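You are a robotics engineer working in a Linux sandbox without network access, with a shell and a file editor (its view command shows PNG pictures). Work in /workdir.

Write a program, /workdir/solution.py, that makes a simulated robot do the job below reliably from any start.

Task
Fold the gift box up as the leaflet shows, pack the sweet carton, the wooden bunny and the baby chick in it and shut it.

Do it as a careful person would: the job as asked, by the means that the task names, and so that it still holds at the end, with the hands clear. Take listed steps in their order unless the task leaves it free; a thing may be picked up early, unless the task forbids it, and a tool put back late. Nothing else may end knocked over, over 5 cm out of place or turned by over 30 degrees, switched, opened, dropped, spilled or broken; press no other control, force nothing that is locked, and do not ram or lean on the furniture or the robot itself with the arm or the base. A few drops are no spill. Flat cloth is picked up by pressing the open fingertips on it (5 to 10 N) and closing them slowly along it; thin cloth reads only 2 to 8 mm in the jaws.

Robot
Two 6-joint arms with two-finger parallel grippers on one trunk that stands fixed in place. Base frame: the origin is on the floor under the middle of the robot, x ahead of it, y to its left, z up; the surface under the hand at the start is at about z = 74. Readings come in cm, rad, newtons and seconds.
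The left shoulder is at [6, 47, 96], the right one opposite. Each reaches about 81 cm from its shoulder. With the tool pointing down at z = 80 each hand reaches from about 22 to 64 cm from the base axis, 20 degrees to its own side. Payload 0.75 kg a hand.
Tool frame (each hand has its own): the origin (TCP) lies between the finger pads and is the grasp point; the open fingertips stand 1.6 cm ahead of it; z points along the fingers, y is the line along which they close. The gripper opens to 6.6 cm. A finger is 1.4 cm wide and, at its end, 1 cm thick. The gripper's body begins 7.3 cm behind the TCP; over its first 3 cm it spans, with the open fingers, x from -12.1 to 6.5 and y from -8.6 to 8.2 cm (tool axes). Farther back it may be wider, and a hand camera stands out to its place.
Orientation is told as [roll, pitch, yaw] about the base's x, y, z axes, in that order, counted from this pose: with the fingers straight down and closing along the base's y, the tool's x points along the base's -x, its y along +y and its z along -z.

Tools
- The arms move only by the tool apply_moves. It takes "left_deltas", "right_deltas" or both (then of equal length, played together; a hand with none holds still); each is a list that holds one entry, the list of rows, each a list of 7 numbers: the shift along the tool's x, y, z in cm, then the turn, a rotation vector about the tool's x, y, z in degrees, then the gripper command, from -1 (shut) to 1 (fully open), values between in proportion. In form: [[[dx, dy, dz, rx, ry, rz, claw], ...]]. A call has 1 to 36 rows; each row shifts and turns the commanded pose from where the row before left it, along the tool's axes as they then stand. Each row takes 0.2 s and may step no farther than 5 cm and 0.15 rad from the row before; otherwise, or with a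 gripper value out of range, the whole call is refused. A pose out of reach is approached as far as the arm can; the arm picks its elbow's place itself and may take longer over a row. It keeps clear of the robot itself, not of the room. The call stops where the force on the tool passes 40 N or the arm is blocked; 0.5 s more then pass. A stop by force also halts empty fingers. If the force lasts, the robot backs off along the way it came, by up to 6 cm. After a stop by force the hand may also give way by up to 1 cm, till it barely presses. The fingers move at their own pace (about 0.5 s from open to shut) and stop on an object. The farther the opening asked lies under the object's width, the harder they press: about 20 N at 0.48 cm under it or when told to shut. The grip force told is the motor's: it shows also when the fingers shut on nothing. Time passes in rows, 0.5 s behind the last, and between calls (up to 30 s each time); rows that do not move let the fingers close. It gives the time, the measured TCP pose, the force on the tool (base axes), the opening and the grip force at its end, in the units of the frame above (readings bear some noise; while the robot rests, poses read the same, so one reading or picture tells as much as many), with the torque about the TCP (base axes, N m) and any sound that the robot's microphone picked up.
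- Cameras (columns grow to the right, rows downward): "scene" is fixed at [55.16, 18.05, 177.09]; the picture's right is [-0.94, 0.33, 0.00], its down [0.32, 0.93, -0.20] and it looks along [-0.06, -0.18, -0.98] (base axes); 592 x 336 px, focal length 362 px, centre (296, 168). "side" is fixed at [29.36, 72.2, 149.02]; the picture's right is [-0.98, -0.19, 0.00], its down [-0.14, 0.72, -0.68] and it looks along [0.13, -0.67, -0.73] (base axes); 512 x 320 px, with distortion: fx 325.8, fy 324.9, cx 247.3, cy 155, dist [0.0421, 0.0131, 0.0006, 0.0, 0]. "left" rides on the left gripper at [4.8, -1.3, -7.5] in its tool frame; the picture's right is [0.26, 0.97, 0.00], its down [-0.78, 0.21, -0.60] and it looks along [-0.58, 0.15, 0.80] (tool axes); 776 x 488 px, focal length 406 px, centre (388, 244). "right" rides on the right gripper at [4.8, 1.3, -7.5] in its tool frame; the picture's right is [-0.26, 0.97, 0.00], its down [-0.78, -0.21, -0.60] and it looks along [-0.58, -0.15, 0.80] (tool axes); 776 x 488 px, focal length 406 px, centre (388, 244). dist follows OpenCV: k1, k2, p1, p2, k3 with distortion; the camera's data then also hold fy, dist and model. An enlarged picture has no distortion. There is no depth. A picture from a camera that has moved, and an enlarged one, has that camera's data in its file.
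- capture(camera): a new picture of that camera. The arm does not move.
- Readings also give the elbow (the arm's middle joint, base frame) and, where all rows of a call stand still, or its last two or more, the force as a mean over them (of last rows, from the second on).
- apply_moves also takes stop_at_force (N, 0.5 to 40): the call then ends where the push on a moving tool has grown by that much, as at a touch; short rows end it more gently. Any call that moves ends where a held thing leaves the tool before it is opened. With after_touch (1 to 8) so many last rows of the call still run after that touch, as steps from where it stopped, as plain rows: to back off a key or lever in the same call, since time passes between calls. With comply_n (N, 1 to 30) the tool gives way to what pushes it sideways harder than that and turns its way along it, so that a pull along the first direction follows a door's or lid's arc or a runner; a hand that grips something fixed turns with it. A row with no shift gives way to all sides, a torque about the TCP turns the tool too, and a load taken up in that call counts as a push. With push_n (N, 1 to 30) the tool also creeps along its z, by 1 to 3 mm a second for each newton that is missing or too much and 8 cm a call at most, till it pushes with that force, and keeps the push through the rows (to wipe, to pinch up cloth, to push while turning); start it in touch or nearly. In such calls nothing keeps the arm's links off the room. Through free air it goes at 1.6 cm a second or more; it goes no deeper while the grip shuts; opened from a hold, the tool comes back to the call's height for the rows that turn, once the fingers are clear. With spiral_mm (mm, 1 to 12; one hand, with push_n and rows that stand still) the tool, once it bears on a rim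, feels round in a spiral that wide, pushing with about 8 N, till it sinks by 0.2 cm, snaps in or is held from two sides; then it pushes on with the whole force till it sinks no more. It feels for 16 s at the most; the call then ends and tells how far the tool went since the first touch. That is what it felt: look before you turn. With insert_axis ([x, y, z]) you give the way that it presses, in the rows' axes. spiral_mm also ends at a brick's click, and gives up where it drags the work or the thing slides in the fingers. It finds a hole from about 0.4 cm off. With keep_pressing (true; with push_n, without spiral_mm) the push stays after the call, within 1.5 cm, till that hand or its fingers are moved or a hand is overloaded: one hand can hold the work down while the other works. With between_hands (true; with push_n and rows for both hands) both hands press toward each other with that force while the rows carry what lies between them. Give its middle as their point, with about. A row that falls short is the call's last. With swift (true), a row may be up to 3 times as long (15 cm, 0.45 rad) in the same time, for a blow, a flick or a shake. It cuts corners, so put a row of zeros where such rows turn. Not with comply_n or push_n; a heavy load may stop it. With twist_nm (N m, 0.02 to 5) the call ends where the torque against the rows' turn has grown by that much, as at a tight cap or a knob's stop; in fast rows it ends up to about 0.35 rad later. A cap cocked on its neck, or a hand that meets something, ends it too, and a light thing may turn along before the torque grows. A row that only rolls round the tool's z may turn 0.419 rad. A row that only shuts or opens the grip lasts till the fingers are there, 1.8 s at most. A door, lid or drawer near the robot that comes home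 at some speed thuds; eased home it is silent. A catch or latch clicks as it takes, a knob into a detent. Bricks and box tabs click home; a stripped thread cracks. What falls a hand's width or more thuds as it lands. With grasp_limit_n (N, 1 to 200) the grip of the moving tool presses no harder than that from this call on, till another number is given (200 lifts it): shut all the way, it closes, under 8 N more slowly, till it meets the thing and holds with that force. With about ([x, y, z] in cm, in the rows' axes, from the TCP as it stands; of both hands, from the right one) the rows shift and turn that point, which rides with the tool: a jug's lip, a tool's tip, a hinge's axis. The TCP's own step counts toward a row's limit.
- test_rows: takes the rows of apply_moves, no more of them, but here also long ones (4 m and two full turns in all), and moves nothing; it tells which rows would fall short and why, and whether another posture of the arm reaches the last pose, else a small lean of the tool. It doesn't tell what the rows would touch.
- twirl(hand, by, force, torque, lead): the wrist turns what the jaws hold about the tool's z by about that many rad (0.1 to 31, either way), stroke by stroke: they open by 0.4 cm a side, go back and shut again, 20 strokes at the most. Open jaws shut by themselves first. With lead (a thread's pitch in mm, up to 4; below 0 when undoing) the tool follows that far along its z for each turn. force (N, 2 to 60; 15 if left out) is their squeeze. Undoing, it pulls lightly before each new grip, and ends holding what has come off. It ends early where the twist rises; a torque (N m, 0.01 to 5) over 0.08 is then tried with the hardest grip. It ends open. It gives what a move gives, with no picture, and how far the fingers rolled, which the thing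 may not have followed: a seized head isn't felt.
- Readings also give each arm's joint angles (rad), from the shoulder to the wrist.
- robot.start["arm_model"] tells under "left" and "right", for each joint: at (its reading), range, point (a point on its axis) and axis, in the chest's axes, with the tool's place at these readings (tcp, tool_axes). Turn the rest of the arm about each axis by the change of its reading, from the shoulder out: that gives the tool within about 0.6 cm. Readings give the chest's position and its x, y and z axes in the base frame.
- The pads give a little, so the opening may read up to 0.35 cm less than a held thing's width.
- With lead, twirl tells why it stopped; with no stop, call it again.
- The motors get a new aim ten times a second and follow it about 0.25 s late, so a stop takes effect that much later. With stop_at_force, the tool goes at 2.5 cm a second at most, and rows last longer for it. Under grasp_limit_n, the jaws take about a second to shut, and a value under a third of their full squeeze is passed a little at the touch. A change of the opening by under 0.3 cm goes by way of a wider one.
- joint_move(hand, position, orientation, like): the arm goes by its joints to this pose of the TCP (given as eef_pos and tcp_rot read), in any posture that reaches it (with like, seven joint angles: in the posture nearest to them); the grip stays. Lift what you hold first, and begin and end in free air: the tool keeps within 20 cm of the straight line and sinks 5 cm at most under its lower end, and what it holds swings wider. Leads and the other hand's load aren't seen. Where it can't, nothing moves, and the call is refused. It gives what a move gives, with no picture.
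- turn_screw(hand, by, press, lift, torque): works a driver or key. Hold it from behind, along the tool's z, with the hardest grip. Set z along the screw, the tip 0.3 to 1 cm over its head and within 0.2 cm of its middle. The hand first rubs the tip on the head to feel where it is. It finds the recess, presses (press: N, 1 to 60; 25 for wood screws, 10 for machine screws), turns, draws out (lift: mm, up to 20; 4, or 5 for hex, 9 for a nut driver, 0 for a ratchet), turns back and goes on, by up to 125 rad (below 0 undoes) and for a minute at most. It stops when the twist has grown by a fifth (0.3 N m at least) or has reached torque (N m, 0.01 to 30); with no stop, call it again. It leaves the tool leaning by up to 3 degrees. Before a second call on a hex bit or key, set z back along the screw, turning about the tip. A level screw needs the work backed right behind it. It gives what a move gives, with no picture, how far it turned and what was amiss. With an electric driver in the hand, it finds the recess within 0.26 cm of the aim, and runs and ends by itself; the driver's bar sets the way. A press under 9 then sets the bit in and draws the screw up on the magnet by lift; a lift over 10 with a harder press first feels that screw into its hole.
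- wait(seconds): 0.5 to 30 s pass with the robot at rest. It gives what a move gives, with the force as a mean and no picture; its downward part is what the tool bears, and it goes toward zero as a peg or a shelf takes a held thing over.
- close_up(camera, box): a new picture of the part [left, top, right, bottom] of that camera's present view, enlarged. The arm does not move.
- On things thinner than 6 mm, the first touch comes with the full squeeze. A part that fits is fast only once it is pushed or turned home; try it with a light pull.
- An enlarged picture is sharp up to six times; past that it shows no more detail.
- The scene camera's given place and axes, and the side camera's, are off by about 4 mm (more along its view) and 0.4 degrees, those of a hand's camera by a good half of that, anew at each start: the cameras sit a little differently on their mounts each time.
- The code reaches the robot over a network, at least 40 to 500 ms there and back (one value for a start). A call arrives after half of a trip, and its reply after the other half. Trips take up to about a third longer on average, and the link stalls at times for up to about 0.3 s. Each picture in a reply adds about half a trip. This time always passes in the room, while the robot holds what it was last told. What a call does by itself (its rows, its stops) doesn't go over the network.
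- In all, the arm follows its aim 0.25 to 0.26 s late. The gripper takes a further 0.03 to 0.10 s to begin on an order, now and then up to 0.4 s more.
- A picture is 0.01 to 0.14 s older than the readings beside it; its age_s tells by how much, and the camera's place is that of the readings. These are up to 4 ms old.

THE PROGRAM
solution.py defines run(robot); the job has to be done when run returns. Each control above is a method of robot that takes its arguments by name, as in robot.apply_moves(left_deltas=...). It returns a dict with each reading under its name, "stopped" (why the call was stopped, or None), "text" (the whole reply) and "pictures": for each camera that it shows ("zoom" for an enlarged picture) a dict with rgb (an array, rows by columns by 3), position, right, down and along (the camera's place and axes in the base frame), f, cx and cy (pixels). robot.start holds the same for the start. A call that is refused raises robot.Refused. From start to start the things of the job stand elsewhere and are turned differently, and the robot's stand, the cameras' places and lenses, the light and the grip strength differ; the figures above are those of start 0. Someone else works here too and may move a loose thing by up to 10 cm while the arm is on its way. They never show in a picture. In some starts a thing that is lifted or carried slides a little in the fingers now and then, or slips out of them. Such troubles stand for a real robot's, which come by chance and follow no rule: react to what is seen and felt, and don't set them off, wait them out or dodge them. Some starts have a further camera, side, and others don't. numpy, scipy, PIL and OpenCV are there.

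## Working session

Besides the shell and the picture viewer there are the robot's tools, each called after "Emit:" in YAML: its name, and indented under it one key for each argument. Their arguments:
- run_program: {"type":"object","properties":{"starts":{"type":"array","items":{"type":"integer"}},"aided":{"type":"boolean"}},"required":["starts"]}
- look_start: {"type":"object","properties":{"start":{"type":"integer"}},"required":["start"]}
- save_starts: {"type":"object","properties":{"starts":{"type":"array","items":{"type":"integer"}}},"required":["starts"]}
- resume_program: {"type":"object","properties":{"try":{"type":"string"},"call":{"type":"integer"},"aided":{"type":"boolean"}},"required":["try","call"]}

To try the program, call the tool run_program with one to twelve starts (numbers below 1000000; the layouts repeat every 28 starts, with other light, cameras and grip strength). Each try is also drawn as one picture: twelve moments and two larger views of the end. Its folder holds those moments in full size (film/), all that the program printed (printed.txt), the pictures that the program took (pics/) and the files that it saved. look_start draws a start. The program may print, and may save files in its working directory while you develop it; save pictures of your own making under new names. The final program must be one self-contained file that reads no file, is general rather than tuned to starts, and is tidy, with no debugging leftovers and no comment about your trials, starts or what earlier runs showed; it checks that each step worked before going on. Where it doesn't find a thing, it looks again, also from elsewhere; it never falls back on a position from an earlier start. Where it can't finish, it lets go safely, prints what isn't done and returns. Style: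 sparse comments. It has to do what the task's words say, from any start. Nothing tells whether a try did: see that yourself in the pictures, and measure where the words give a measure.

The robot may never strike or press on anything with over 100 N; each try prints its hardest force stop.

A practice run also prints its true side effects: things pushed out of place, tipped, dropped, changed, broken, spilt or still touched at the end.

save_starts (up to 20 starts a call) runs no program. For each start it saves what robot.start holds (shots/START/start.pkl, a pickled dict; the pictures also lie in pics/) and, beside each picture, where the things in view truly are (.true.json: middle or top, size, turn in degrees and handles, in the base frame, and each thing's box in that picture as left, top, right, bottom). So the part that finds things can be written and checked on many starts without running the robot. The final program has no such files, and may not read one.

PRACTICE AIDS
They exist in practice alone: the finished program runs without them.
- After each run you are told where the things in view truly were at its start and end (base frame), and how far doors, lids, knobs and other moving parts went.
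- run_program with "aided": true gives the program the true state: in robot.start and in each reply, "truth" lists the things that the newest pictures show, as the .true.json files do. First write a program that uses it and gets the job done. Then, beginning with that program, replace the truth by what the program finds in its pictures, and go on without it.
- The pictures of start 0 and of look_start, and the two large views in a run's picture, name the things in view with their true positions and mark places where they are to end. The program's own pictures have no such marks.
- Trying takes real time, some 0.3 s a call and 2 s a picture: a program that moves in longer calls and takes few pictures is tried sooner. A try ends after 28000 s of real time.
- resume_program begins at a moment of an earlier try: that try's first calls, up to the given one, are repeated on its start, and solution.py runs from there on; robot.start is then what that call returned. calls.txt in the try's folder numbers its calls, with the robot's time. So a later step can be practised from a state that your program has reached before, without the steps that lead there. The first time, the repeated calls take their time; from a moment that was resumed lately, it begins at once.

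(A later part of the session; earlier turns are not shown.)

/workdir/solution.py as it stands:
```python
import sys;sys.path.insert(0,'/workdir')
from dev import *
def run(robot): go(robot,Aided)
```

```bash
cd /workdir; for s in 0 21 19 2; do echo == $s; awk '/lift the back/{n++} n>=1&&n<=2' runs/066_start$s/verbose.txt | grep -v '^$' | cut -c1-110 | head -17; done; for s in 15 22; do echo == $s;  awk '/lift the front/{n++} n>=1&&n<=2' runs/066_start$s/verbose.txt | grep -v '^$' | cut -c1-110 | head -21; done
```

```text
== 0
41 85s cpu28 lift the back wall:
   chose left 0.6 [14.8] [ -2.6   6.7 -24.7  40.6  92.6]
   47 r -2.7 -6.5 0.68 e -0.1 -0.0 -0.3 f -2 -8 20 g0.0  
 -> box(37.0 21.1 -6)
   chose left 1.2 [14.8] []
   55 l 23.8 10.1 0.13 e 0.1 -0.0 -0.1 f -4 1 6 g0.0  
   56 l 23.7 8.3 0.18 e -0.0 -0.5 0.1 f -1 2 1 g0.0  
   57 l 23.8 7.9 0.19 e 0.1 -0.4 0.1 f -0 3 1 g0.0 box(37.2 21.0 -8) 
   58 l 18.7 5.7 12.23 e -0.5 -1.7 0.2 f 5 -1 -1 g0.0 box(37.5 20.8 -11) 
   60 l 21.8 11.8 8.15 e -0.1 0.1 0.0 f 6 -1 -2 g0.0  
 -> box(37.5 20.8 -11)
65 134s cpu29 lift the back wall:
   chose left 0.8 [16.3] []
   71 l 23.5 10.2 0.15 e -0.2 0.1 -0.1 f -4 1 7 g0.0  
   72 l 23.9 8.2 0.27 e 0.1 -0.6 0.1 f 2 2 2 g0.0  
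   73 l 23.8 7.9 0.21 e 0.1 -0.3 0.1 f -3 5 2 g0.0 box(37.7 20.6 -13) 
   74 l 18.9 5.2 12.41 e -0.2 -1.7 0.4 f 6 -2 -1 g0.0 box(38.0 20.4 -15) 
== 21
41 86s cpu27 lift the back wall:
   chose left 0.9 [17.] [  1.6   4.  -27.5  42.5  94. ]
   42 l travel box(33.9 17.5 -11) carton(22.9 -34.0 1.4 -112 t0) bunny(15.2 -31.2 1.2 158 t0) chick(7.9 -27.7 
   47 r 1.4 -4.1 0.78 e -0.1 -0.1 -0.3 f 2 3 15 g0.0  
 -> box(33.9 17.5 -11)
   chose left 1.4 [17.] []
   56 l 23.7 10.2 0.34 e -0.0 0.1 0.1 f -6 3 11 g0.0  
   57 l 23.8 8.1 0.37 e 0.1 -0.7 0.0 f 1 2 1 g0.0 box(34.0 17.5 -13) 
   58 l 23.8 8.1 0.42 e 0.0 -0.1 0.1 f -2 6 0 g0.0  
   59 l 19.0 5.7 12.62 e -0.2 -1.5 0.4 f 5 -1 -1 g0.0 box(34.1 17.4 -16) 
   61 l 22.0 11.7 8.29 e 0.1 0.0 0.1 f 5 -2 -1 g0.0  
 -> box(34.1 17.4 -16)
66 139s cpu28 lift the back wall:
   chose left 0.9 [15.] []
   71 l 23.9 10.1 0.30 e 0.1 -0.0 0.0 f -3 2 8 g0.0  
   72 l 23.9 8.2 0.31 e 0.1 -0.6 0.0 f 3 2 1 g0.0 box(34.2 17.4 -18) 
   73 l 23.8 8.2 0.32 e 0.1 -0.0 0.0 f -2 4 1 g0.0  
== 19
41 88s cpu26 lift the back wall:
   chose left 1.5 [14.] [  0.   1. -25.  25.  30.]
   42 l travel box(33.5 10.6 23) carton(-0.8 -44.1 1.4 -190 t0) bunny(0.0 -35.9 1.2 80 t0) chick(1.7 -28.1 2.0
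   47 r -0.2 -1.2 0.51 e -0.2 -0.2 -0.2 f 1 -1 17 g0.0  
 -> box(33.5 10.6 23)
   chose left 1.9 [14.] []
   57 l 23.7 10.3 0.16 e -0.1 0.1 -0.1 f -2 1 7 g0.0  
   58 l 23.7 8.7 0.18 e -0.1 -0.1 0.0 f -5 6 2 g0.0  
   59 l 23.7 8.6 0.21 e 0.0 -0.1 0.0 f -6 5 2 g0.0  
   60 l 18.9 6.8 12.40 e -0.3 -0.9 0.4 f 3 -1 -2 g0.0 Ba4 box(33.7 10.6 21) 
   62 l 22.1 11.6 8.11 e 0.2 -0.1 -0.0 f 3 -1 -2 g0.0  
 -> Ba4 box(33.7 10.6 21)
67 141s cpu27 lift the back wall:
   chose left 1.9 [14.] []
   71 l 23.7 10.2 0.17 e -0.1 0.1 -0.1 f -1 -0 8 g0.0  
   72 l 23.7 8.7 0.19 e -0.1 -0.1 0.0 f -6 8 3 g0.0  
   73 l 23.7 8.7 0.20 e -0.0 -0.0 0.0 f -6 7 3 g0.0  
== 2
41 94s cpu27 lift the back wall:
   chose left 0.5 [37.] [  2.   -0.  -22.   26.3  22.7]
   42 l travel box(27.8 2.5 -25) carton(24.6 -20.6 1.4 -39 t0) bunny(19.8 -27.3 1.2 -129 t0) chick(14.4 -33.3 
   47 r 1.9 -0.2 0.54 e -0.1 -0.2 -0.3 f 2 2 14 g0.0  
 -> box(27.7 2.5 -25)
   chose left 0.5 [37.5] []
   57 l 23.7 10.2 0.40 e 0.0 0.1 -0.1 f -5 5 10 g0.0  
   58 l 23.5 8.6 0.39 e -0.1 -0.2 -0.0 f -2 9 4 g0.0  
   59 l 23.6 8.5 0.39 e -0.0 -0.1 -0.0 f -2 8 2 g0.0  
   60 l 18.3 5.9 12.54 e -0.8 -1.9 0.3 f 5 -3 -2 g0.0 box(27.7 2.5 -27) 
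   62 l 21.8 12.0 8.47 e 0.1 0.2 0.1 f 5 -3 -2 g0.0  
 -> box(27.7 2.5 -27)
67 152s cpu30 lift the back wall:
   chose left 0.4 [38.] []
   73 l 23.5 10.1 0.38 e -0.1 0.0 -0.1 f -4 6 8 g0.0  
   74 l 23.7 8.8 0.40 e 0.1 0.0 0.0 f -1 8 3 g0.0  
   75 l 23.7 8.8 0.40 e 0.1 -0.0 0.0 f -2 8 3 g0.0  
== 15
131 332s cpu30 lift the front wall:
   chose left 0.7 [3.3 5.8 1. ] [  1.9   3.9 -18.4  37.1 177.5]
   136 r 1.7 -4.0 0.57 e -0.1 -0.1 -0.4 f 2 3 15 g0.0  
 -> 
   chose left 1.1 [3.3 5.8 1. ] []
   144 l -13.7 2.7 0.19 e -0.1 0.1 0.1 f -0 1 13 g0.0  
   145 l -13.6 2.7 0.21 e -1.3 0.1 0.0 f -18 12 18 g0.0  
   146 l -12.8 2.6 0.36 e 0.4 -0.1 0.2 f 2 -2 -2 g0.0  
   147 l -9.7 2.8 3.55 e 0.7 0.2 0.4 f 0 0 -2 g0.0  
   148 l -5.8 2.6 4.64 e 0.1 0.0 0.0 f -2 3 1 g0.0  
   150 l -9.6 3.3 6.91 e -0.1 0.0 -0.1 f 2 -2 -2 g0.0  
 -> Ba78
155 379s cpu31 lift the front wall:
   chose left 0.8 [ 4.4  7.1 -1. ] []
   159 l -13.8 3.8 0.23 e -0.2 0.1 0.1 f 0 2 10 g0.0  
   160 l -13.7 3.8 0.23 e -1.4 0.1 -0.0 f -18 10 16 g0.0  
   161 l -12.6 3.8 0.39 e 0.6 0.1 0.2 f 1 -2 -2 g0.0  
   162 l -9.5 3.8 3.63 e 0.5 0.1 0.4 f -1 1 -3 g0.0  
   163 l -5.6 3.7 4.74 e 0.0 0.0 0.1 f -3 2 1 g0.0  
   165 l -9.5 4.4 6.95 e 0.0 0.0 -0.1 f 2 -2 -2 g0.0  
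 -> 
== 22
109 263s cpu30 lift the front wall:
   chose left 0.7 [ 3.4 12.5  1. ] [  1.7   4.  -20.9  34.  185.6]
   114 r 1.6 -4.0 0.53 e -0.1 -0.0 -0.4 f 1 2 14 g0.0  
 -> 
   chose left 1.3 [ 3.4 12.5  1. ] []
   122 l -13.4 2.8 0.17 e 0.2 0.0 -0.1 f -0 0 3 g0.0  
   123 l -12.1 3.1 0.16 e 0.2 0.3 -0.0 f -8 4 3 g0.0  
   124 l -12.1 3.1 0.16 e -0.0 0.3 -0.0 f -7 6 7 g0.0  
   125 l -8.3 3.3 3.43 e 1.0 0.6 0.3 f 1 -0 -2 g0.0 Fr4 Ba76 box(44.4 11.0 -5) 
   126 l -4.8 2.9 4.53 e -0.0 0.1 -0.0 f -3 2 1 g0.0  
   128 l -9.6 3.6 6.88 e -0.1 0.2 -0.1 f 2 -3 -3 g0.0  
 -> Fr4 Ba76 box(44.4 11.0 -5)
133 306s cpu31 lift the front wall:
   chose left 1.6 [ 3.5 11.  -1. ] []
   136 l -13.7 3.0 0.15 e -0.1 0.2 -0.1 f -2 2 8 g0.0  
   137 l -12.1 3.2 0.15 e 0.3 0.4 -0.0 f -5 2 5 g0.0  
   138 l -12.1 3.2 0.15 e -0.0 0.4 -0.0 f -8 5 4 g0.0  
   139 l -9.6 3.2 2.93 e -0.7 0.4 -0.2 f -10 6 4 g0.0 Fr35 box(45.4 10.7 -8) 
   140 l -4.7 2.6 4.60 e -0.3 -0.2 0.1 f -5 2 3 g0.0 Fr94 
   142 l -9.6 3.6 7.00 e -0.1 0.1 0.0 f 3 -3 -2 g0.0 Fr53 
 -> Fr53 box(45.4 10.7 -8)
```

```bash
cd /workdir; for s in 22 5; do echo == $s;  awk '/lift the right side/{n++} n>=1' runs/066_start$s/verbose.txt | grep -v '^$' | cut -c1-130 | head -42; done; grep -n "def roll_side" -A48 old/m_task.py; tail -30 runs/058_start5/log.txt | cut -c1-170
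```

```text
== 22
275 727s cpu54 lift the right side:
   chose right 2.3 [0. 0.] []
   278 r 0.6 -23.8 0.00 e -0.1 -0.1 -0.2 f 0 0 9 g0.0  
   279 r 0.7 -22.3 0.00 e 0.0 0.1 0.0 f -2 -6 2 g0.0  
   280 r 0.7 -22.3 0.00 e 0.0 0.0 0.0 f -2 -6 2 g0.0  
   281 r 1.2 -18.7 4.78 e 0.5 -0.3 0.1 f -3 -6 7 g0.0 RT6 RI57 
   283 r 0.8 -24.5 2.47 e 0.1 0.0 -0.1 f 3 2 -2 g0.0 RT0 RI31 
 -> RI31
288 753s cpu54 raise the right side:
   chose right 1.3 [ 0.  0. 28.] []
   290 r travel carton(2.8 -35.8 1.4 -11 t0)
   292 r 0.3 -6.8 7.51 e 0.3 0.0 0.3 f -1 -5 3 g0.0 RFE89 RO84 RT11 RI74 
   293 r 0.1 -15.6 6.52 e 0.1 -0.0 -0.1 f 4 4 -1 g0.0 RFE87 RO40 RT1 RI42 
   294 r travel RO44
 -> RO44 RI42 carton(2.8 -35.7 1.4 -11 t0)
298 778s cpu55 roll the right side in:
   chose right 0.9 [ 0.6 19.9 31.7] []
   301 r 0.9 -9.8 7.31 e 0.3 -0.2 0.2 f -2 -5 1 g3.0 RFE90 RBE90 RO90 RT5 RI55 
   302 r 1.0 -8.7 6.42 e 0.4 0.0 0.4 f -2 -6 2 g3.0 RT12 RI86 
   303 r 1.0 -8.4 5.49 e 0.4 -0.1 0.4 f -3 -7 4 g2.6 RO84 RT11 RI112 
   304 r 1.6 -8.3 5.45 e 1.0 0.1 1.3 f -3 -10 8 g2.2 Ba84 RO86 RI118 
   305 r 1.8 -8.5 5.36 e 1.2 0.2 1.7 f -3 -11 9 g1.6 Li17 RO90 RT9 RI136 box(42.1 10.7 -3) 
   307 r 1.5 -8.5 5.38 e 0.9 0.3 1.5 f 3 4 2 g0.8 RT25 
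   308 r 1.4 -8.7 5.54 e 0.8 0.1 1.2 f 3 2 1 g0.6 RT38 RI131 
   309 r 1.4 -8.7 3.66 e 0.8 0.1 1.0 f 0 -5 12 g0.8 Li7 RT51 RI127 
   310 r -1.8 -8.8 7.45 e -0.0 0.1 0.0 f 2 5 -1 g2.5 Ba81 Li14 RFE88 RBE88 RO61 RT22 RI83 box(41.9 10.5 -5) 
   311 r travel RO52 RI81
 -> Ba81 RO52 RT23 RI81
315 819s cpu56 roll the right side in:
   chose right 0.9 [ 0.6 19.9 31.6] []
   318 r 0.7 -8.2 5.67 e 0.1 -0.1 0.1 f -2 -5 2 g2.3 RFE90 RBE90 RO90 RT26 RI88 
   319 r 0.6 -8.3 5.31 e 0.1 0.0 0.2 f -2 -6 2 g2.3 RO87 RT28 RI101 
   320 r 0.8 -8.4 4.73 e 0.3 -0.0 0.6 f -3 -6 3 g2.3 Li11 RO89 RT30 RI112 
   321 r 1.1 -8.7 4.24 e 0.5 -0.0 0.6 f -4 -8 3 g1.6 Li9 RO90 RT39 RI127 
   323 r 0.9 -8.8 4.14 e 0.3 0.0 0.2 f 4 7 -0 g0.6 RT52 
   324 r 0.6 -8.8 2.76 e 0.1 0.0 0.1 f 1 1 7 g0.7 Li6 RT53 
   325 r -1.9 -8.9 7.52 e -0.1 -0.1 0.1 f 3 6 -2 g2.4 Li12 RFE87 RBE88 RO54 RT27 RI81 
   326 r travel RO52
 -> Li12 RT27
330 854s cpu58 roll the right side in:
   chose right 0.9 [ 0.6 19.9 31.6] []
   333 r 0.8 -8.2 5.60 e 0.2 -0.1 0.3 f -2 -5 2 g2.3 RFE90 RBE90 RO90 RT29 RI86 
== 5
292 681s cpu52 lift the right side:
   chose right 2.1 [0. 0.] []
   295 r 0.6 -23.9 -0.03 e -0.1 -0.2 -0.2 f -1 0 7 g0.0  
   296 r 0.5 -22.1 -0.01 e -0.2 0.2 0.0 f -2 -7 3 g0.0  
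   297 r 0.5 -22.1 -0.01 e -0.2 0.0 0.0 f -3 -8 4 g0.0  
   298 r 1.1 -18.4 4.87 e 0.4 -0.1 0.2 f -1 -4 4 g0.0 RT8 RI56 box(42.6 8.5 -4) 
   300 r 0.7 -24.4 2.63 e -0.0 0.1 0.0 f 3 2 -2 g0.0 RT-0 RI24 
 -> RI24 box(42.6 8.5 -5)
305 705s cpu53 raise the right side:
   chose right 1.2 [ 0.  0. 28.] []
   309 r 0.3 -6.6 7.49 e 0.3 0.2 0.3 f -1 -3 2 g0.0 Ba87 RO84 RT12 RI74 
   310 r 0.1 -15.6 6.58 e 0.1 -0.0 -0.0 f 2 4 -1 g0.0 RO42 RT1 RI42 
   311 r travel RO44
 -> Li12 RO44 RI42
315 727s cpu53 roll the right side in:
   chose right 0.2 [ 0.8 19.8 29.6] []
   318 r 3.6 -12.1 6.80 e 2.8 -2.5 -0.3 f 1 -4 3 g3.0 Ba84 RO65 RT8 RI61 box(43.9 9.6 -3) 
   319 r 0.7 -8.6 6.35 e -0.1 0.1 0.3 f -3 -4 3 g3.0 Li12 RFE90 RO90 RT12 RI90 box(42.9 8.6 -5) 
   320 r 0.9 -8.2 5.37 e 0.1 0.2 0.3 f -3 -4 2 g2.6 RO85 RT10 RI115 
   321 r 0.9 -8.2 4.57 e 0.1 0.2 0.4 f -2 -4 2 g2.2 Li9 RO89 RI134 
   322 r 0.9 -8.2 4.38 e 0.1 0.5 0.7 f -1 -1 4 g1.5 RT16 RI138 
   324 r 0.7 -8.8 4.28 e -0.1 0.0 0.4 f 2 4 -0 g0.6 RT46 RI130 
   325 r 0.5 -8.8 2.36 e -0.3 0.0 -0.3 f 2 2 4 g0.6 RT53 RI126 
   326 r -1.3 -8.9 7.56 e 0.1 -0.1 0.0 f 3 6 -2 g2.5 Li12 RFE88 RO55 RT25 RI83 
   327 r travel RO52
 -> Ba84 RO52 RT25 RI81
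331 763s cpu55 roll the right side in:
   chose right 0.2 [ 0.8 19.8 29.6] []
   334 r 0.9 -8.2 5.48 e 0.1 -0.1 0.1 f -2 -4 2 g2.3 Ba87 RO89 RT27 RI92 
   335 r 1.0 -8.5 5.33 e 0.2 -0.1 0.3 f -3 -7 2 g2.3 RO85 RT29 RI102 
   336 r 1.5 -8.3 5.26 e 0.7 0.2 1.1 f -3 -6 6 g2.4 RT24 RI109 
   337 r 1.7 -8.5 5.21 e 0.9 0.2 1.6 f -4 -9 9 g1.5 Ba84 Li16 RO89 RT31 RI125 
   339 r 1.6 -8.5 5.30 e 0.8 0.4 1.4 f 1 -1 1 g0.6 RFE90 RT41 RI130 
   340 r 1.6 -8.4 5.14 e 0.8 0.4 2.4 f -7 -11 23 g0.7 RT45 RI128 
   341 r -1.5 -8.9 7.50 e -0.1 -0.1 -0.0 f 2 6 -1 g2.5 Ba78 RFE88 RBE86 RO58 RT24 RI83 
   342 r travel RO52
 -> Ba78 Li14 RBE86
346 794s cpu56 roll the right side in:
   chose right 0.1 [ 0.8 19.8 29.6] []
   347 l -5.6 3.9 7.95 e -0.0 0.1 -0.1 f 3 -2 -2 g3.1 Fr82 
   chose right 1.2 [ 0.8 20.  31. ] [  2.8  35.  -90. ]
   353 l -5.2 2.7 3.75 e 0.1 -0.1 0.1 f 0 -0 6 g0.2 Fr89 Li14 RI81 box(42.8 8.3 -6) 
303:    def roll_side(self, h):
304-        """Rolls a raised side wall over the ears and draws its tabs into their slots between the fingers."""
305-        arm, outer, over = self.arms[h], self.box[f"{h} outer"], self.over(h)
306-        wall = tuple(f"{h} {part}" for part in ("outer", "top", "inner", "front ear", "back ear"))
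307-        # the outer wall's and the rolled-over part's angles, the tool's lean and opening, and the finger's place on the inner wall
308-        course = [(outer, over, 16, 3, 1.2), (outer + 4, over + 16, 16, 3, 1.2), (75, over + 18, 14, 3, 1.2), (91, over + 20, 12, 3, 1.3)]
309-        course += [c for c in [(90, 110, 8, 2.8, 1.6), (90, 135, 4, 2.4, 2.0), (90, 155, 2, 2, 2.4)] if c[1] > over + 25] + [(90, 170, 0, 1.5, 2.6), (90, 180, 0, 0.7, 2.5)]
310-        if over > 75:
311-            course[:4] = [(a, over + b, 20, 2.3, 1.8) for a, b in ((outer, 0), (outer + 4, 4), (80, 6), (91, 10))]
312-        boxes = [self.box] + [self.rolled(h, *c[:2]).folded({"lid": -5}) for c in course[1:]]
313-
314-        def path(x, tilt, late):
315-            poses = [self.on_side(h, box, *c[2:], x, np.interp(c[0], (50, 90), (tilt, late))) for box, c in zip(boxes, course)]
316-            return [(poses[0][0] - 2 * self.box.vector(Z, f"{h} inner"), *poses[0][1:])] + poses
317-        work = Options(lambda *o: [(way(*pose), box, wall) for pose, box in zip(path(*o), [self.box] + boxes)], [(0.8, 20, 31)], (0.3, 6, 2))
318-        poses = path(*self.prepare(h, work, self.on_front(OTHER[h], 91), 8))
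319-        def see(tag): self.st(tag, h); self.picture(h); self.st(''); log(' g', arm.gap, end='')
320-        self.travel(h, *poses[0])
321-        self.move(h, *[way(*pose, speed=5) for pose in poses[1:5]]); see('stop')
322-        for pose, c in zip(poses[5:-1], course[4:]):
323-            self.move(h, way(*pose, speed=2), way(), way()); see(str(c[1]))
324-        p, R, _ = poses[-1]
325-        self.call("wait", seconds=3)
326-        for lift in (0.3, 0.7, 1.2):
327-            self.move(h, way(p + lift * Z, R, -1, speed=1), *[way()] * 5, grasp_limit_n=10); see('pinch')
328-            if arm.gap < 0.8:
329-                break
330-        self.move(h, way(), way(), way(p - 0.9 * Z, push=-6 * Z, speed=2), way(push=-6 * Z), grasp_limit_n=3); see('slide')
331-        self.move(h, way(grip=grip_of(2.5), push=-3 * Z), way(), way(p - 4.5 * R[:, 2], speed=8), grasp_limit_n=200); see('off')
332-
333-    def click_side(self, h):
334-        """Presses a rolled wall down till its tabs click."""
335-        def pose(x, *stance):
336-            R = self.stance(h, *stance)
337-            return self.at(h, x, 8.85, HIGH + 0.3) + Z * bear(R, Z), R
338-        option = self.prepare(h, Options(lambda *o: [(way(*pose(*o), -1), self.box, (f"{h} outer", f"{h} top", f"{h} inner"))], [(0, -14, 4, 180), (0, -33, 4, 0)], (0.3, 6, 2, 8)))
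339-        p, R = pose(*option)
340-        self.travel(h, p + 1.5 * Z, R, -1)
341-        self.move(h, way(p, speed=3), way(push=-6 * Z), way(push=-14 * Z), *[way(push=-23 * Z)] * 3); self.st('press', h)
342-        self.move(h, way(), way(p + 3 * Z, speed=8)); self.st('off', h)
343-
344-    def pack(self, name):
345-        h, (foot, heading, beyond), (x, y, lean) = "right", self.items[name], PLACES[name]
346-        arm, width = self.arms[h], SIZES[name][1]
347-        wide, narrow = grip_of(width + 2), grip_of(width + 0.6)
348-        shove = self.box.vector(-0.7 * Y) * (name == "bunny")
349-
350-        def poses(ahead, out, flip, pick_ahead, pick_out):
351-            turned = turn(Z, heading + flip - self.box.state[2])

286 start Fr90 Ba84 Li4 LFE87 LBE82 LO40 LT37 LI10 RBE90 RO90 RT88 RI91 box(42.0 8.8 74.1 -8 t0)     chose left [ 0.4 16.3 25.6] room 0.8 score -0.4

288 stop 0.5 9.7 6.92 e 0.1 0.2 -0.0 f -2 3 2 LFE90 LBE90 LO90 LT51 LI12     g 2.98
290 110 0.7 8.9 6.13 e 0.3 0.1 0.2 f -2 3 4 LT85 LI17     g 2.98
292 135 0.7 8.2 5.41 e 0.2 -0.2 0.4 f -1 4 4 LT92 LI29     g 2.63
294 155 0.5 8.0 4.39 e 0.1 -0.4 0.2 f -2 2 3 LT94 LI49     g 2.2
296 170 0.5 8.4 3.76 e 0.0 -0.4 0.1 f -2 2 2 LT89 LI74     g 1.5
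299 pinch 0.4 8.6 3.80 e -0.0 -0.2 -0.1 f 3 -4 -5 LT77 LI95     g 0.93
301 pinch 0.3 8.8 3.92 e -0.1 -0.0 -0.4 f 3 -3 -8 LT71 LI109     g 0.59
303 slide 0.3 8.8 2.50 e -0.1 0.0 -0.2 f 2 -2 6 LT90 LI91  heard: click, click   g 0.73
305 off -1.6 8.8 7.50 e -0.1 -0.0 -0.2 f 2 -3 -2      g 2.51
311 look      chose left [  0. -33.   4.   0.] room 1.6 score 0.0

314 press -0.1 9.0 6.57 e -0.1 0.2 -0.2 f 4 -2 23   
315 off -0.1 9.0 9.71 e -0.0 0.2 -0.0 f 0 0 -2   
323 end   
```

```bash
cd /workdir; sed -n 253,302p old/m_task.py; cut -c1-150 runs/058_start5/log.txt | grep -v '^$' | head -42; cat runs/058_start5/solution.py | head -30
```

```text
        inward, edge = self.along(h, 0, -1, 0), -self.box.vector(X)

        def pose(a, x, tilt):
            c, s = polar(a)
            return rim_stance(self.at(h, x, 15.4 + 5.98 * c, 5.98 * s), inward, edge, np.interp(a, (2, 20), (7, tilt)), np.interp(a, (0, 9, 33), (-1, 12, 25)), -1)

        def plan(*option):
            return [(way(*pose(a, *option), -1), self.rolled(h, 0, a), (f"{h} inner",)) for a in (0, 20, 33, 62)]
        option = self.prepare(h, Options(plan, [(0, 0)], (0.4, 5)), self.on_front(OTHER[h], 91), 8)
        error = self.catch_edge(h, *pose(0, *option), inward)
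        arc = [way(pose(a, *option)[0] + error, pose(a, *option)[1], push=-PRELOAD * self.along(h, 0, *polar(a)), speed=8) for a in (2, 5, 9, 19, 33, 48, 62)]
        self.move(h, *arc); self.picture('scene'); self.st('62', h)
        self.call("wait", seconds=4)
        self.move(h, way(*pose(45, *option), speed=8), way(pose(30, *option)[0] - 3 * inward)); self.st('off', h)

    def on_side(self, h, box, lean, gap, reach, x, tilt):
        """The pose with the inner finger on the back of a side wall's free end, that far from its crease."""
        inward, inner = self.along(h, 0, -1, 0), f"{h} inner"
        R = turn(cross(inward, Z), lean) @ self.stance(h, -tilt, 0, 0)
        n, out = -box.vector(Z, inner), -R[:, 1] * np.sign(R[:, 1] @ inward)
        under = (5.8 - reach) * np.tan(np.radians(np.clip(90 - lean - box[f"{h} outer"] - self.over(h, box), 0, 35)))
        p = box.point([x, SIDE[h] * (INNER_AT + reach), 0], inner) + n * (0.1 + under + bear(R, n, -1)) + (0.5 + gap / 2) * out
        return p, R, grip_of(gap)

    def over(self, h, box=None):
        return sum((box or self.box)[f"{h} {part}"] for part in ("top", "inner"))

    def raise_side(self, h):
        """Gets under a side wall's lifted end and pushes the wall up against the ears."""
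        inward, over = self.along(h, 0, -1, 0), self.over(h)
        wall = tuple(f"{h} {part}" for part in ("outer", "top", "inner", "front ear", "back ear"))
        boxes = [self.rolled(h, *a) for a in ((10, over + 28), (24, max(over + 28, 54)), (44, 63), (66, 68), (89, 80), (62, 62), (40, 36))]

        def entry(x, tilt, late):
            R = self.on_side(h, self.box, 28, 0, 0, x, tilt)[1]
            edges = [self.rolled(h, 0, over + a).point([x, SIDE[h] * 21.4, 0], f"{h} inner") for a in (0, 10, 22)]
            under = R[:, 2] * min(edges[0][2] - TABLE - 0.65, 1.6) / -R[2, 2] - R[:, 1] * np.sign(R[:, 1] @ inward) + 0.3 * inward
            return [way(edges[0] + under - 1.8 * inward, R, -1)] + [way(edge + under, speed=4) for edge in edges]

        def course(x, tilt, late):
            return [way(*self.on_side(h, box, lean, 0, reach, x, np.interp(box[f"{h} outer"], (0, 90), (tilt, late))), speed=6)
                    for box, lean, reach in zip(boxes, (28, 26, 22, 20, 20, 20, 22), (3.6, 3, 2.8, 2.6, 2.6, 2.6, 2.6))]

        def plan(*option):
            return [(entry(*option)[0], self.box, wall)] + [(point, box, wall) for point, box in zip(course(*option), boxes)]
        option = self.prepare(h, Options(plan, [(0, 0, 28)], (0.4, 5, 4)), self.on_front(OTHER[h], 91), 8)
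        self.travel(h, *entry(*option)[0][:3])
        self.move(h, *entry(*option), *course(*option)[:5], *[way()] * 15); self.picture(h); self.st('up', h)
        self.move(h, *course(*option)[5:]); self.st('off', h)

286 start Fr90 Ba84 Li4 LFE87 LBE82 LO40 LT37 LI10 RBE90 RO90 RT88 RI91 box(42.0 8.8 74.1 -8 t0)     chose left [ 0.4 16.3 25.6] room 0.8 score -0.4
288 stop 0.5 9.7 6.92 e 0.1 0.2 -0.0 f -2 3 2 LFE90 LBE90 LO90 LT51 LI12     g 2.98
290 110 0.7 8.9 6.13 e 0.3 0.1 0.2 f -2 3 4 LT85 LI17     g 2.98
292 135 0.7 8.2 5.41 e 0.2 -0.2 0.4 f -1 4 4 LT92 LI29     g 2.63
294 155 0.5 8.0 4.39 e 0.1 -0.4 0.2 f -2 2 3 LT94 LI49     g 2.2
296 170 0.5 8.4 3.76 e 0.0 -0.4 0.1 f -2 2 2 LT89 LI74     g 1.5
299 pinch 0.4 8.6 3.80 e -0.0 -0.2 -0.1 f 3 -4 -5 LT77 LI95     g 0.93
301 pinch 0.3 8.8 3.92 e -0.1 -0.0 -0.4 f 3 -3 -8 LT71 LI109     g 0.59
303 slide 0.3 8.8 2.50 e -0.1 0.0 -0.2 f 2 -2 6 LT90 LI91  heard: click, click   g 0.73
305 off -1.6 8.8 7.50 e -0.1 -0.0 -0.2 f 2 -3 -2      g 2.51
311 look      chose left [  0. -33.   4.   0.] room 1.6 score 0.0
314 press -0.1 9.0 6.57 e -0.1 0.2 -0.2 f 4 -2 23   
315 off -0.1 9.0 9.71 e -0.0 0.2 -0.0 f 0 0 -2   
323 end   
import sys; sys.path.insert(0,'/workdir')
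from m_task import *
@wrap
def run(robot,H):
    M=H['M']=restore(robot,'057_start5/ck_281.pkl',Folder)
    M.look();M.st('start')
    for h in HANDS[:1]:
        for i in range(2):
            M.roll_side(h);M.look(**{h+'_inner':90,h+'_top':90,h+'_outer':90});M.st('look')
            if M.over(h)>170: break
        else: return
        M.click_side(h)
        M.unhold(OTHER[h]);M.park('left');M.park('right');M.look();M.st('end');ckpt(M)
```

```bash
cd /workdir; for r in 057 056 055 054; do for d in runs/${r}_*; do echo == $d; cut -c1-140 $d/log.txt | grep -v '^$' | grep -E 'RT|RI|LT|LI|RO|LO' | head -42; done; done | head -90
```

```text
== runs/057_start5
254 hold -5.0 -2.1 3.88 e 0.3 0.1 0.2 f -0 1 8 Fr91 Ba84 Li4 RFE90 RBE90 RO90 RT88 RI91 box(42.0 8.9 74.2 -8 t1)  
264 62 0.1 18.9 4.74 e -0.4 -0.2 -0.2 f -0 1 -2 LO9 LT26 LI22  
266 off 0.2 24.6 2.43 e -0.3 0.0 -0.1 f 0 -0 1 LT11 LI8  
275 up -0.3 6.6 7.14 e -0.1 -0.1 0.0 f -2 3 2 LFE89 LBE88 LO84 LT68 LI21  
276 off -0.5 15.5 6.45 e -0.2 -0.0 -0.2 f -1 -0 1 LFE87 LBE82 LO40 LT37 LI10  
283 stop 0.5 9.7 6.93 e 0.1 0.2 -0.0 f -2 4 2 LFE90 LBE90 LO90 LT52 LI12     g 2.97
285 110 0.7 8.8 6.13 e 0.3 0.0 0.2 f -2 2 3 LT84 LI16     g 2.97
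287 135 0.7 8.1 5.38 e 0.2 -0.3 0.3 f -2 3 4 LT92 LI30     g 2.58
289 155 0.5 8.0 4.42 e 0.0 -0.4 0.3 f -3 1 3 LT94 LI48     g 2.21
291 170 0.5 8.4 3.81 e 0.1 -0.3 0.2 f -2 2 1 LT90 LI73     g 1.48
293 pinch 0.5 8.4 3.73 e 0.0 -0.4 0.1 f -2 0 8 LI75     g 1.25
295 slide 0.5 8.4 3.00 e -0.0 -0.4 0.1 f 3 -4 10 LT94 LI73     g 1.42
297 off -1.7 8.9 7.48 e -0.2 0.1 -0.2 f 2 -2 -2 LFE88 LBE85 LO64 LT59 LI43     g 2.52
305 stop 1.0 9.6 6.25 e 0.7 0.6 0.7 f -8 8 16 LFE91 LO68 LT68 LI41  LFE89   g 3.08
307 135 1.0 7.6 6.48 e 0.5 -0.8 1.4 f -6 4 16 LBE90 LO90 LT56     g 2.35
309 155 0.5 8.1 4.31 e 0.0 -0.3 0.2 f -2 1 2 LO88 LT83 LI68     g 1.98
311 170 0.5 8.3 3.83 e -0.0 -0.4 0.2 f -2 0 2 LT94 LI70     g 1.5
313 pinch 0.5 8.3 3.80 e -0.0 -0.5 0.2 f -1 -2 6 LT92 LI75     g 1.23
317 off -1.5 8.9 7.57 e -0.1 0.1 -0.1 f 2 -3 -3 LBE85 LO62 LT58 LI44     g 2.52
== runs/056_start5
217 start Fr91 Ba85 Li5 LFE86 LBE82 RFE93 RT5 RI13 box(41.6 8.9 74.1 -6 t0)     chose right [ 0.8  0.  31.   0. ] room 1.2 score -0.0
219 entry 0.9 -20.1 2.33 e 0.1 -0.3 0.1 f -1 -2 -2 RBE91 RT14 RI27  RO86 RT62 RI58  
221 (90, 150) 0.9 -8.2 3.62 e 0.1 -0.0 0.3 f -2 -4 2 RO88 RT80 RI65    
223 (90, 172) 0.9 -8.7 3.60 e 0.1 0.0 0.2 f -1 -3 2 RFE90 RT88 RI79  
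225 pinch 0.8 -9.1 3.68 e -0.0 -0.3 0.1 f 3 5 -4 RT72 RI108     g 0.58
227 slide 0.5 -9.1 2.07 e -0.4 -0.2 -0.6 f 3 0 7 RT87 RI94     g 0.67
238 press 0.0 -9.1 6.73 e 0.0 -0.2 -0.0 f 2 0 28 RT89 RI91  heard: click, click
256 62 0.4 18.9 5.09 e 0.0 0.1 0.1 f -1 4 1 LT18 LI44  
258 off 0.2 24.5 2.45 e -0.2 -0.1 -0.1 f -0 -1 2 LT5 LI23  
265 entry 0.1 19.0 2.89 e 0.1 0.1 0.1 f 0 1 -3 LO4 LT11 LI34  LFE90 LBE90 LO90 LT18 LI101  
267 (90, 150) -0.1 7.9 3.45 e -0.0 -0.3 0.2 f -2 2 2 LI129    
269 (90, 172) -0.2 8.4 3.42 e -0.2 -0.4 0.0 f -1 1 -0 LT30 LI133  
271 pinch -0.2 8.8 3.38 e -0.1 -0.0 -0.2 f 3 -4 -7 LT52 LI127     g 0.58
273 slide -0.5 8.8 2.22 e -0.4 0.0 -0.5 f 2 -3 4 LT54 LI125     g 0.68
275 off -1.8 8.8 7.66 e -0.1 -0.0 -0.1 f 2 -2 -2 LBE84 LO60 LT28 LI76     g 2.48
283 entry -0.0 13.2 6.46 e -0.3 0.1 -0.2 f -0 -0 1 LFE88 LBE82 LO51 LI73  LBE128 LO77 LT30 LI84  
285 (90, 150) 1.4 7.5 5.61 e 1.1 -0.8 2.3 f -9 12 23 LO81 LT-2 LI114 box(42.5 8.5 74.1 -9 t0)    
287 (90, 172) 1.6 7.5 5.70 e 1.2 -1.4 2.3 f -5 6 19 LI112  
289 pinch 1.7 8.0 5.94 e 1.3 -1.0 2.3 f 3 -1 10 LBE121 LO78 LT8 LI105     g 3.91
293 off -1.6 8.8 7.68 e -0.1 -0.0 -0.1 f 3 -3 -2 LBE89 LO66 LT10 LI89     g 2.5
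== runs/055_start17
== runs/055_start3
== runs/055_start5
== runs/054_start5
217 start Fr91 Ba85 Li5 LFE86 LBE82 RFE93 RT5 RI13 box(41.6 8.9 74.1 -6 t0)     chose right [ 0.8  0.  31.   0. ] room 1.2 score -0.0
221 (90, 150) 0.5 -8.4 2.34 e -0.4 -0.2 -1.0 f -3 -2 1 RFE89 RBE89 RT63 RI97    
223 (90, 172) 0.4 -9.0 2.24 e -0.5 -0.2 -1.2 f -3 -4 -0 RI110 box(41.7 9.0 74.1 -7 t0)  
225 pinch 0.3 -9.1 2.30 e -0.5 -0.3 -1.3 f 1 0 -0 RO90 RI116     g 0.63
227 slide 0.4 -9.1 1.55 e -0.4 -0.2 -1.1 f 1 0 12 RT65     g 0.61
229 off -1.8 -9.0 5.85 e -0.3 -0.2 -1.6 f 3 5 -1 RO86 RT44 RI86 box(41.4 8.7 74.1 -7 t0)     g 2.55
237 entry 0.5 -9.2 4.57 e -0.3 0.0 -0.6 f 1 4 -1 RO80 RT33  RO88 RT50 RI102  
239 (90, 150) 0.6 -8.6 2.57 e -0.3 -0.5 -0.7 f -2 -5 1 RT54 RI106    
241 (90, 172) 0.5 -9.2 2.59 e -0.4 -0.4 -0.8 f -2 -4 1 RO90 RT57 RI119  
243 pinch 0.4 -9.1 2.61 e -0.4 -0.3 -1.0 f 3 4 0 RI122     g 0.59
245 slide 0.4 -9.1 1.87 e -0.4 -0.2 -0.8 f 2 1 11 RT60 RI120     g 0.65
247 off -1.7 -9.2 6.26 e -0.2 -0.4 -1.2 f 3 6 -2 RO83 RT40 RI83     g 2.51
cut: runs/055_start3/log.txt: No such file or directory
cut: runs/055_start5/log.txt: No such file or directory
```

```bash
cd /workdir && ls && wc -l m_*.py dev.py
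```

```text
__pycache__
cal1.pkl
dev.py
ed.py
ex1.py
fake.py
g1.py
g2.py
g3.py
lay.py
lg
lib0.py
m_box.py
m_cal.py
m_core.py
m_job.py
m_motion.py
m_plan.py
m_room.py
m_task.py
m_vision.py
off.py
old
pics
runs
sheet.py
shots
solution.py
start0
t_gift.py
t_survey.py
tune.py
v
why.py
  144 m_box.py
  174 m_cal.py
  165 m_core.py
  180 m_job.py
  180 m_motion.py
  111 m_plan.py
   86 m_room.py
  436 m_task.py
  246 m_vision.py
  112 dev.py
 1834 total
```

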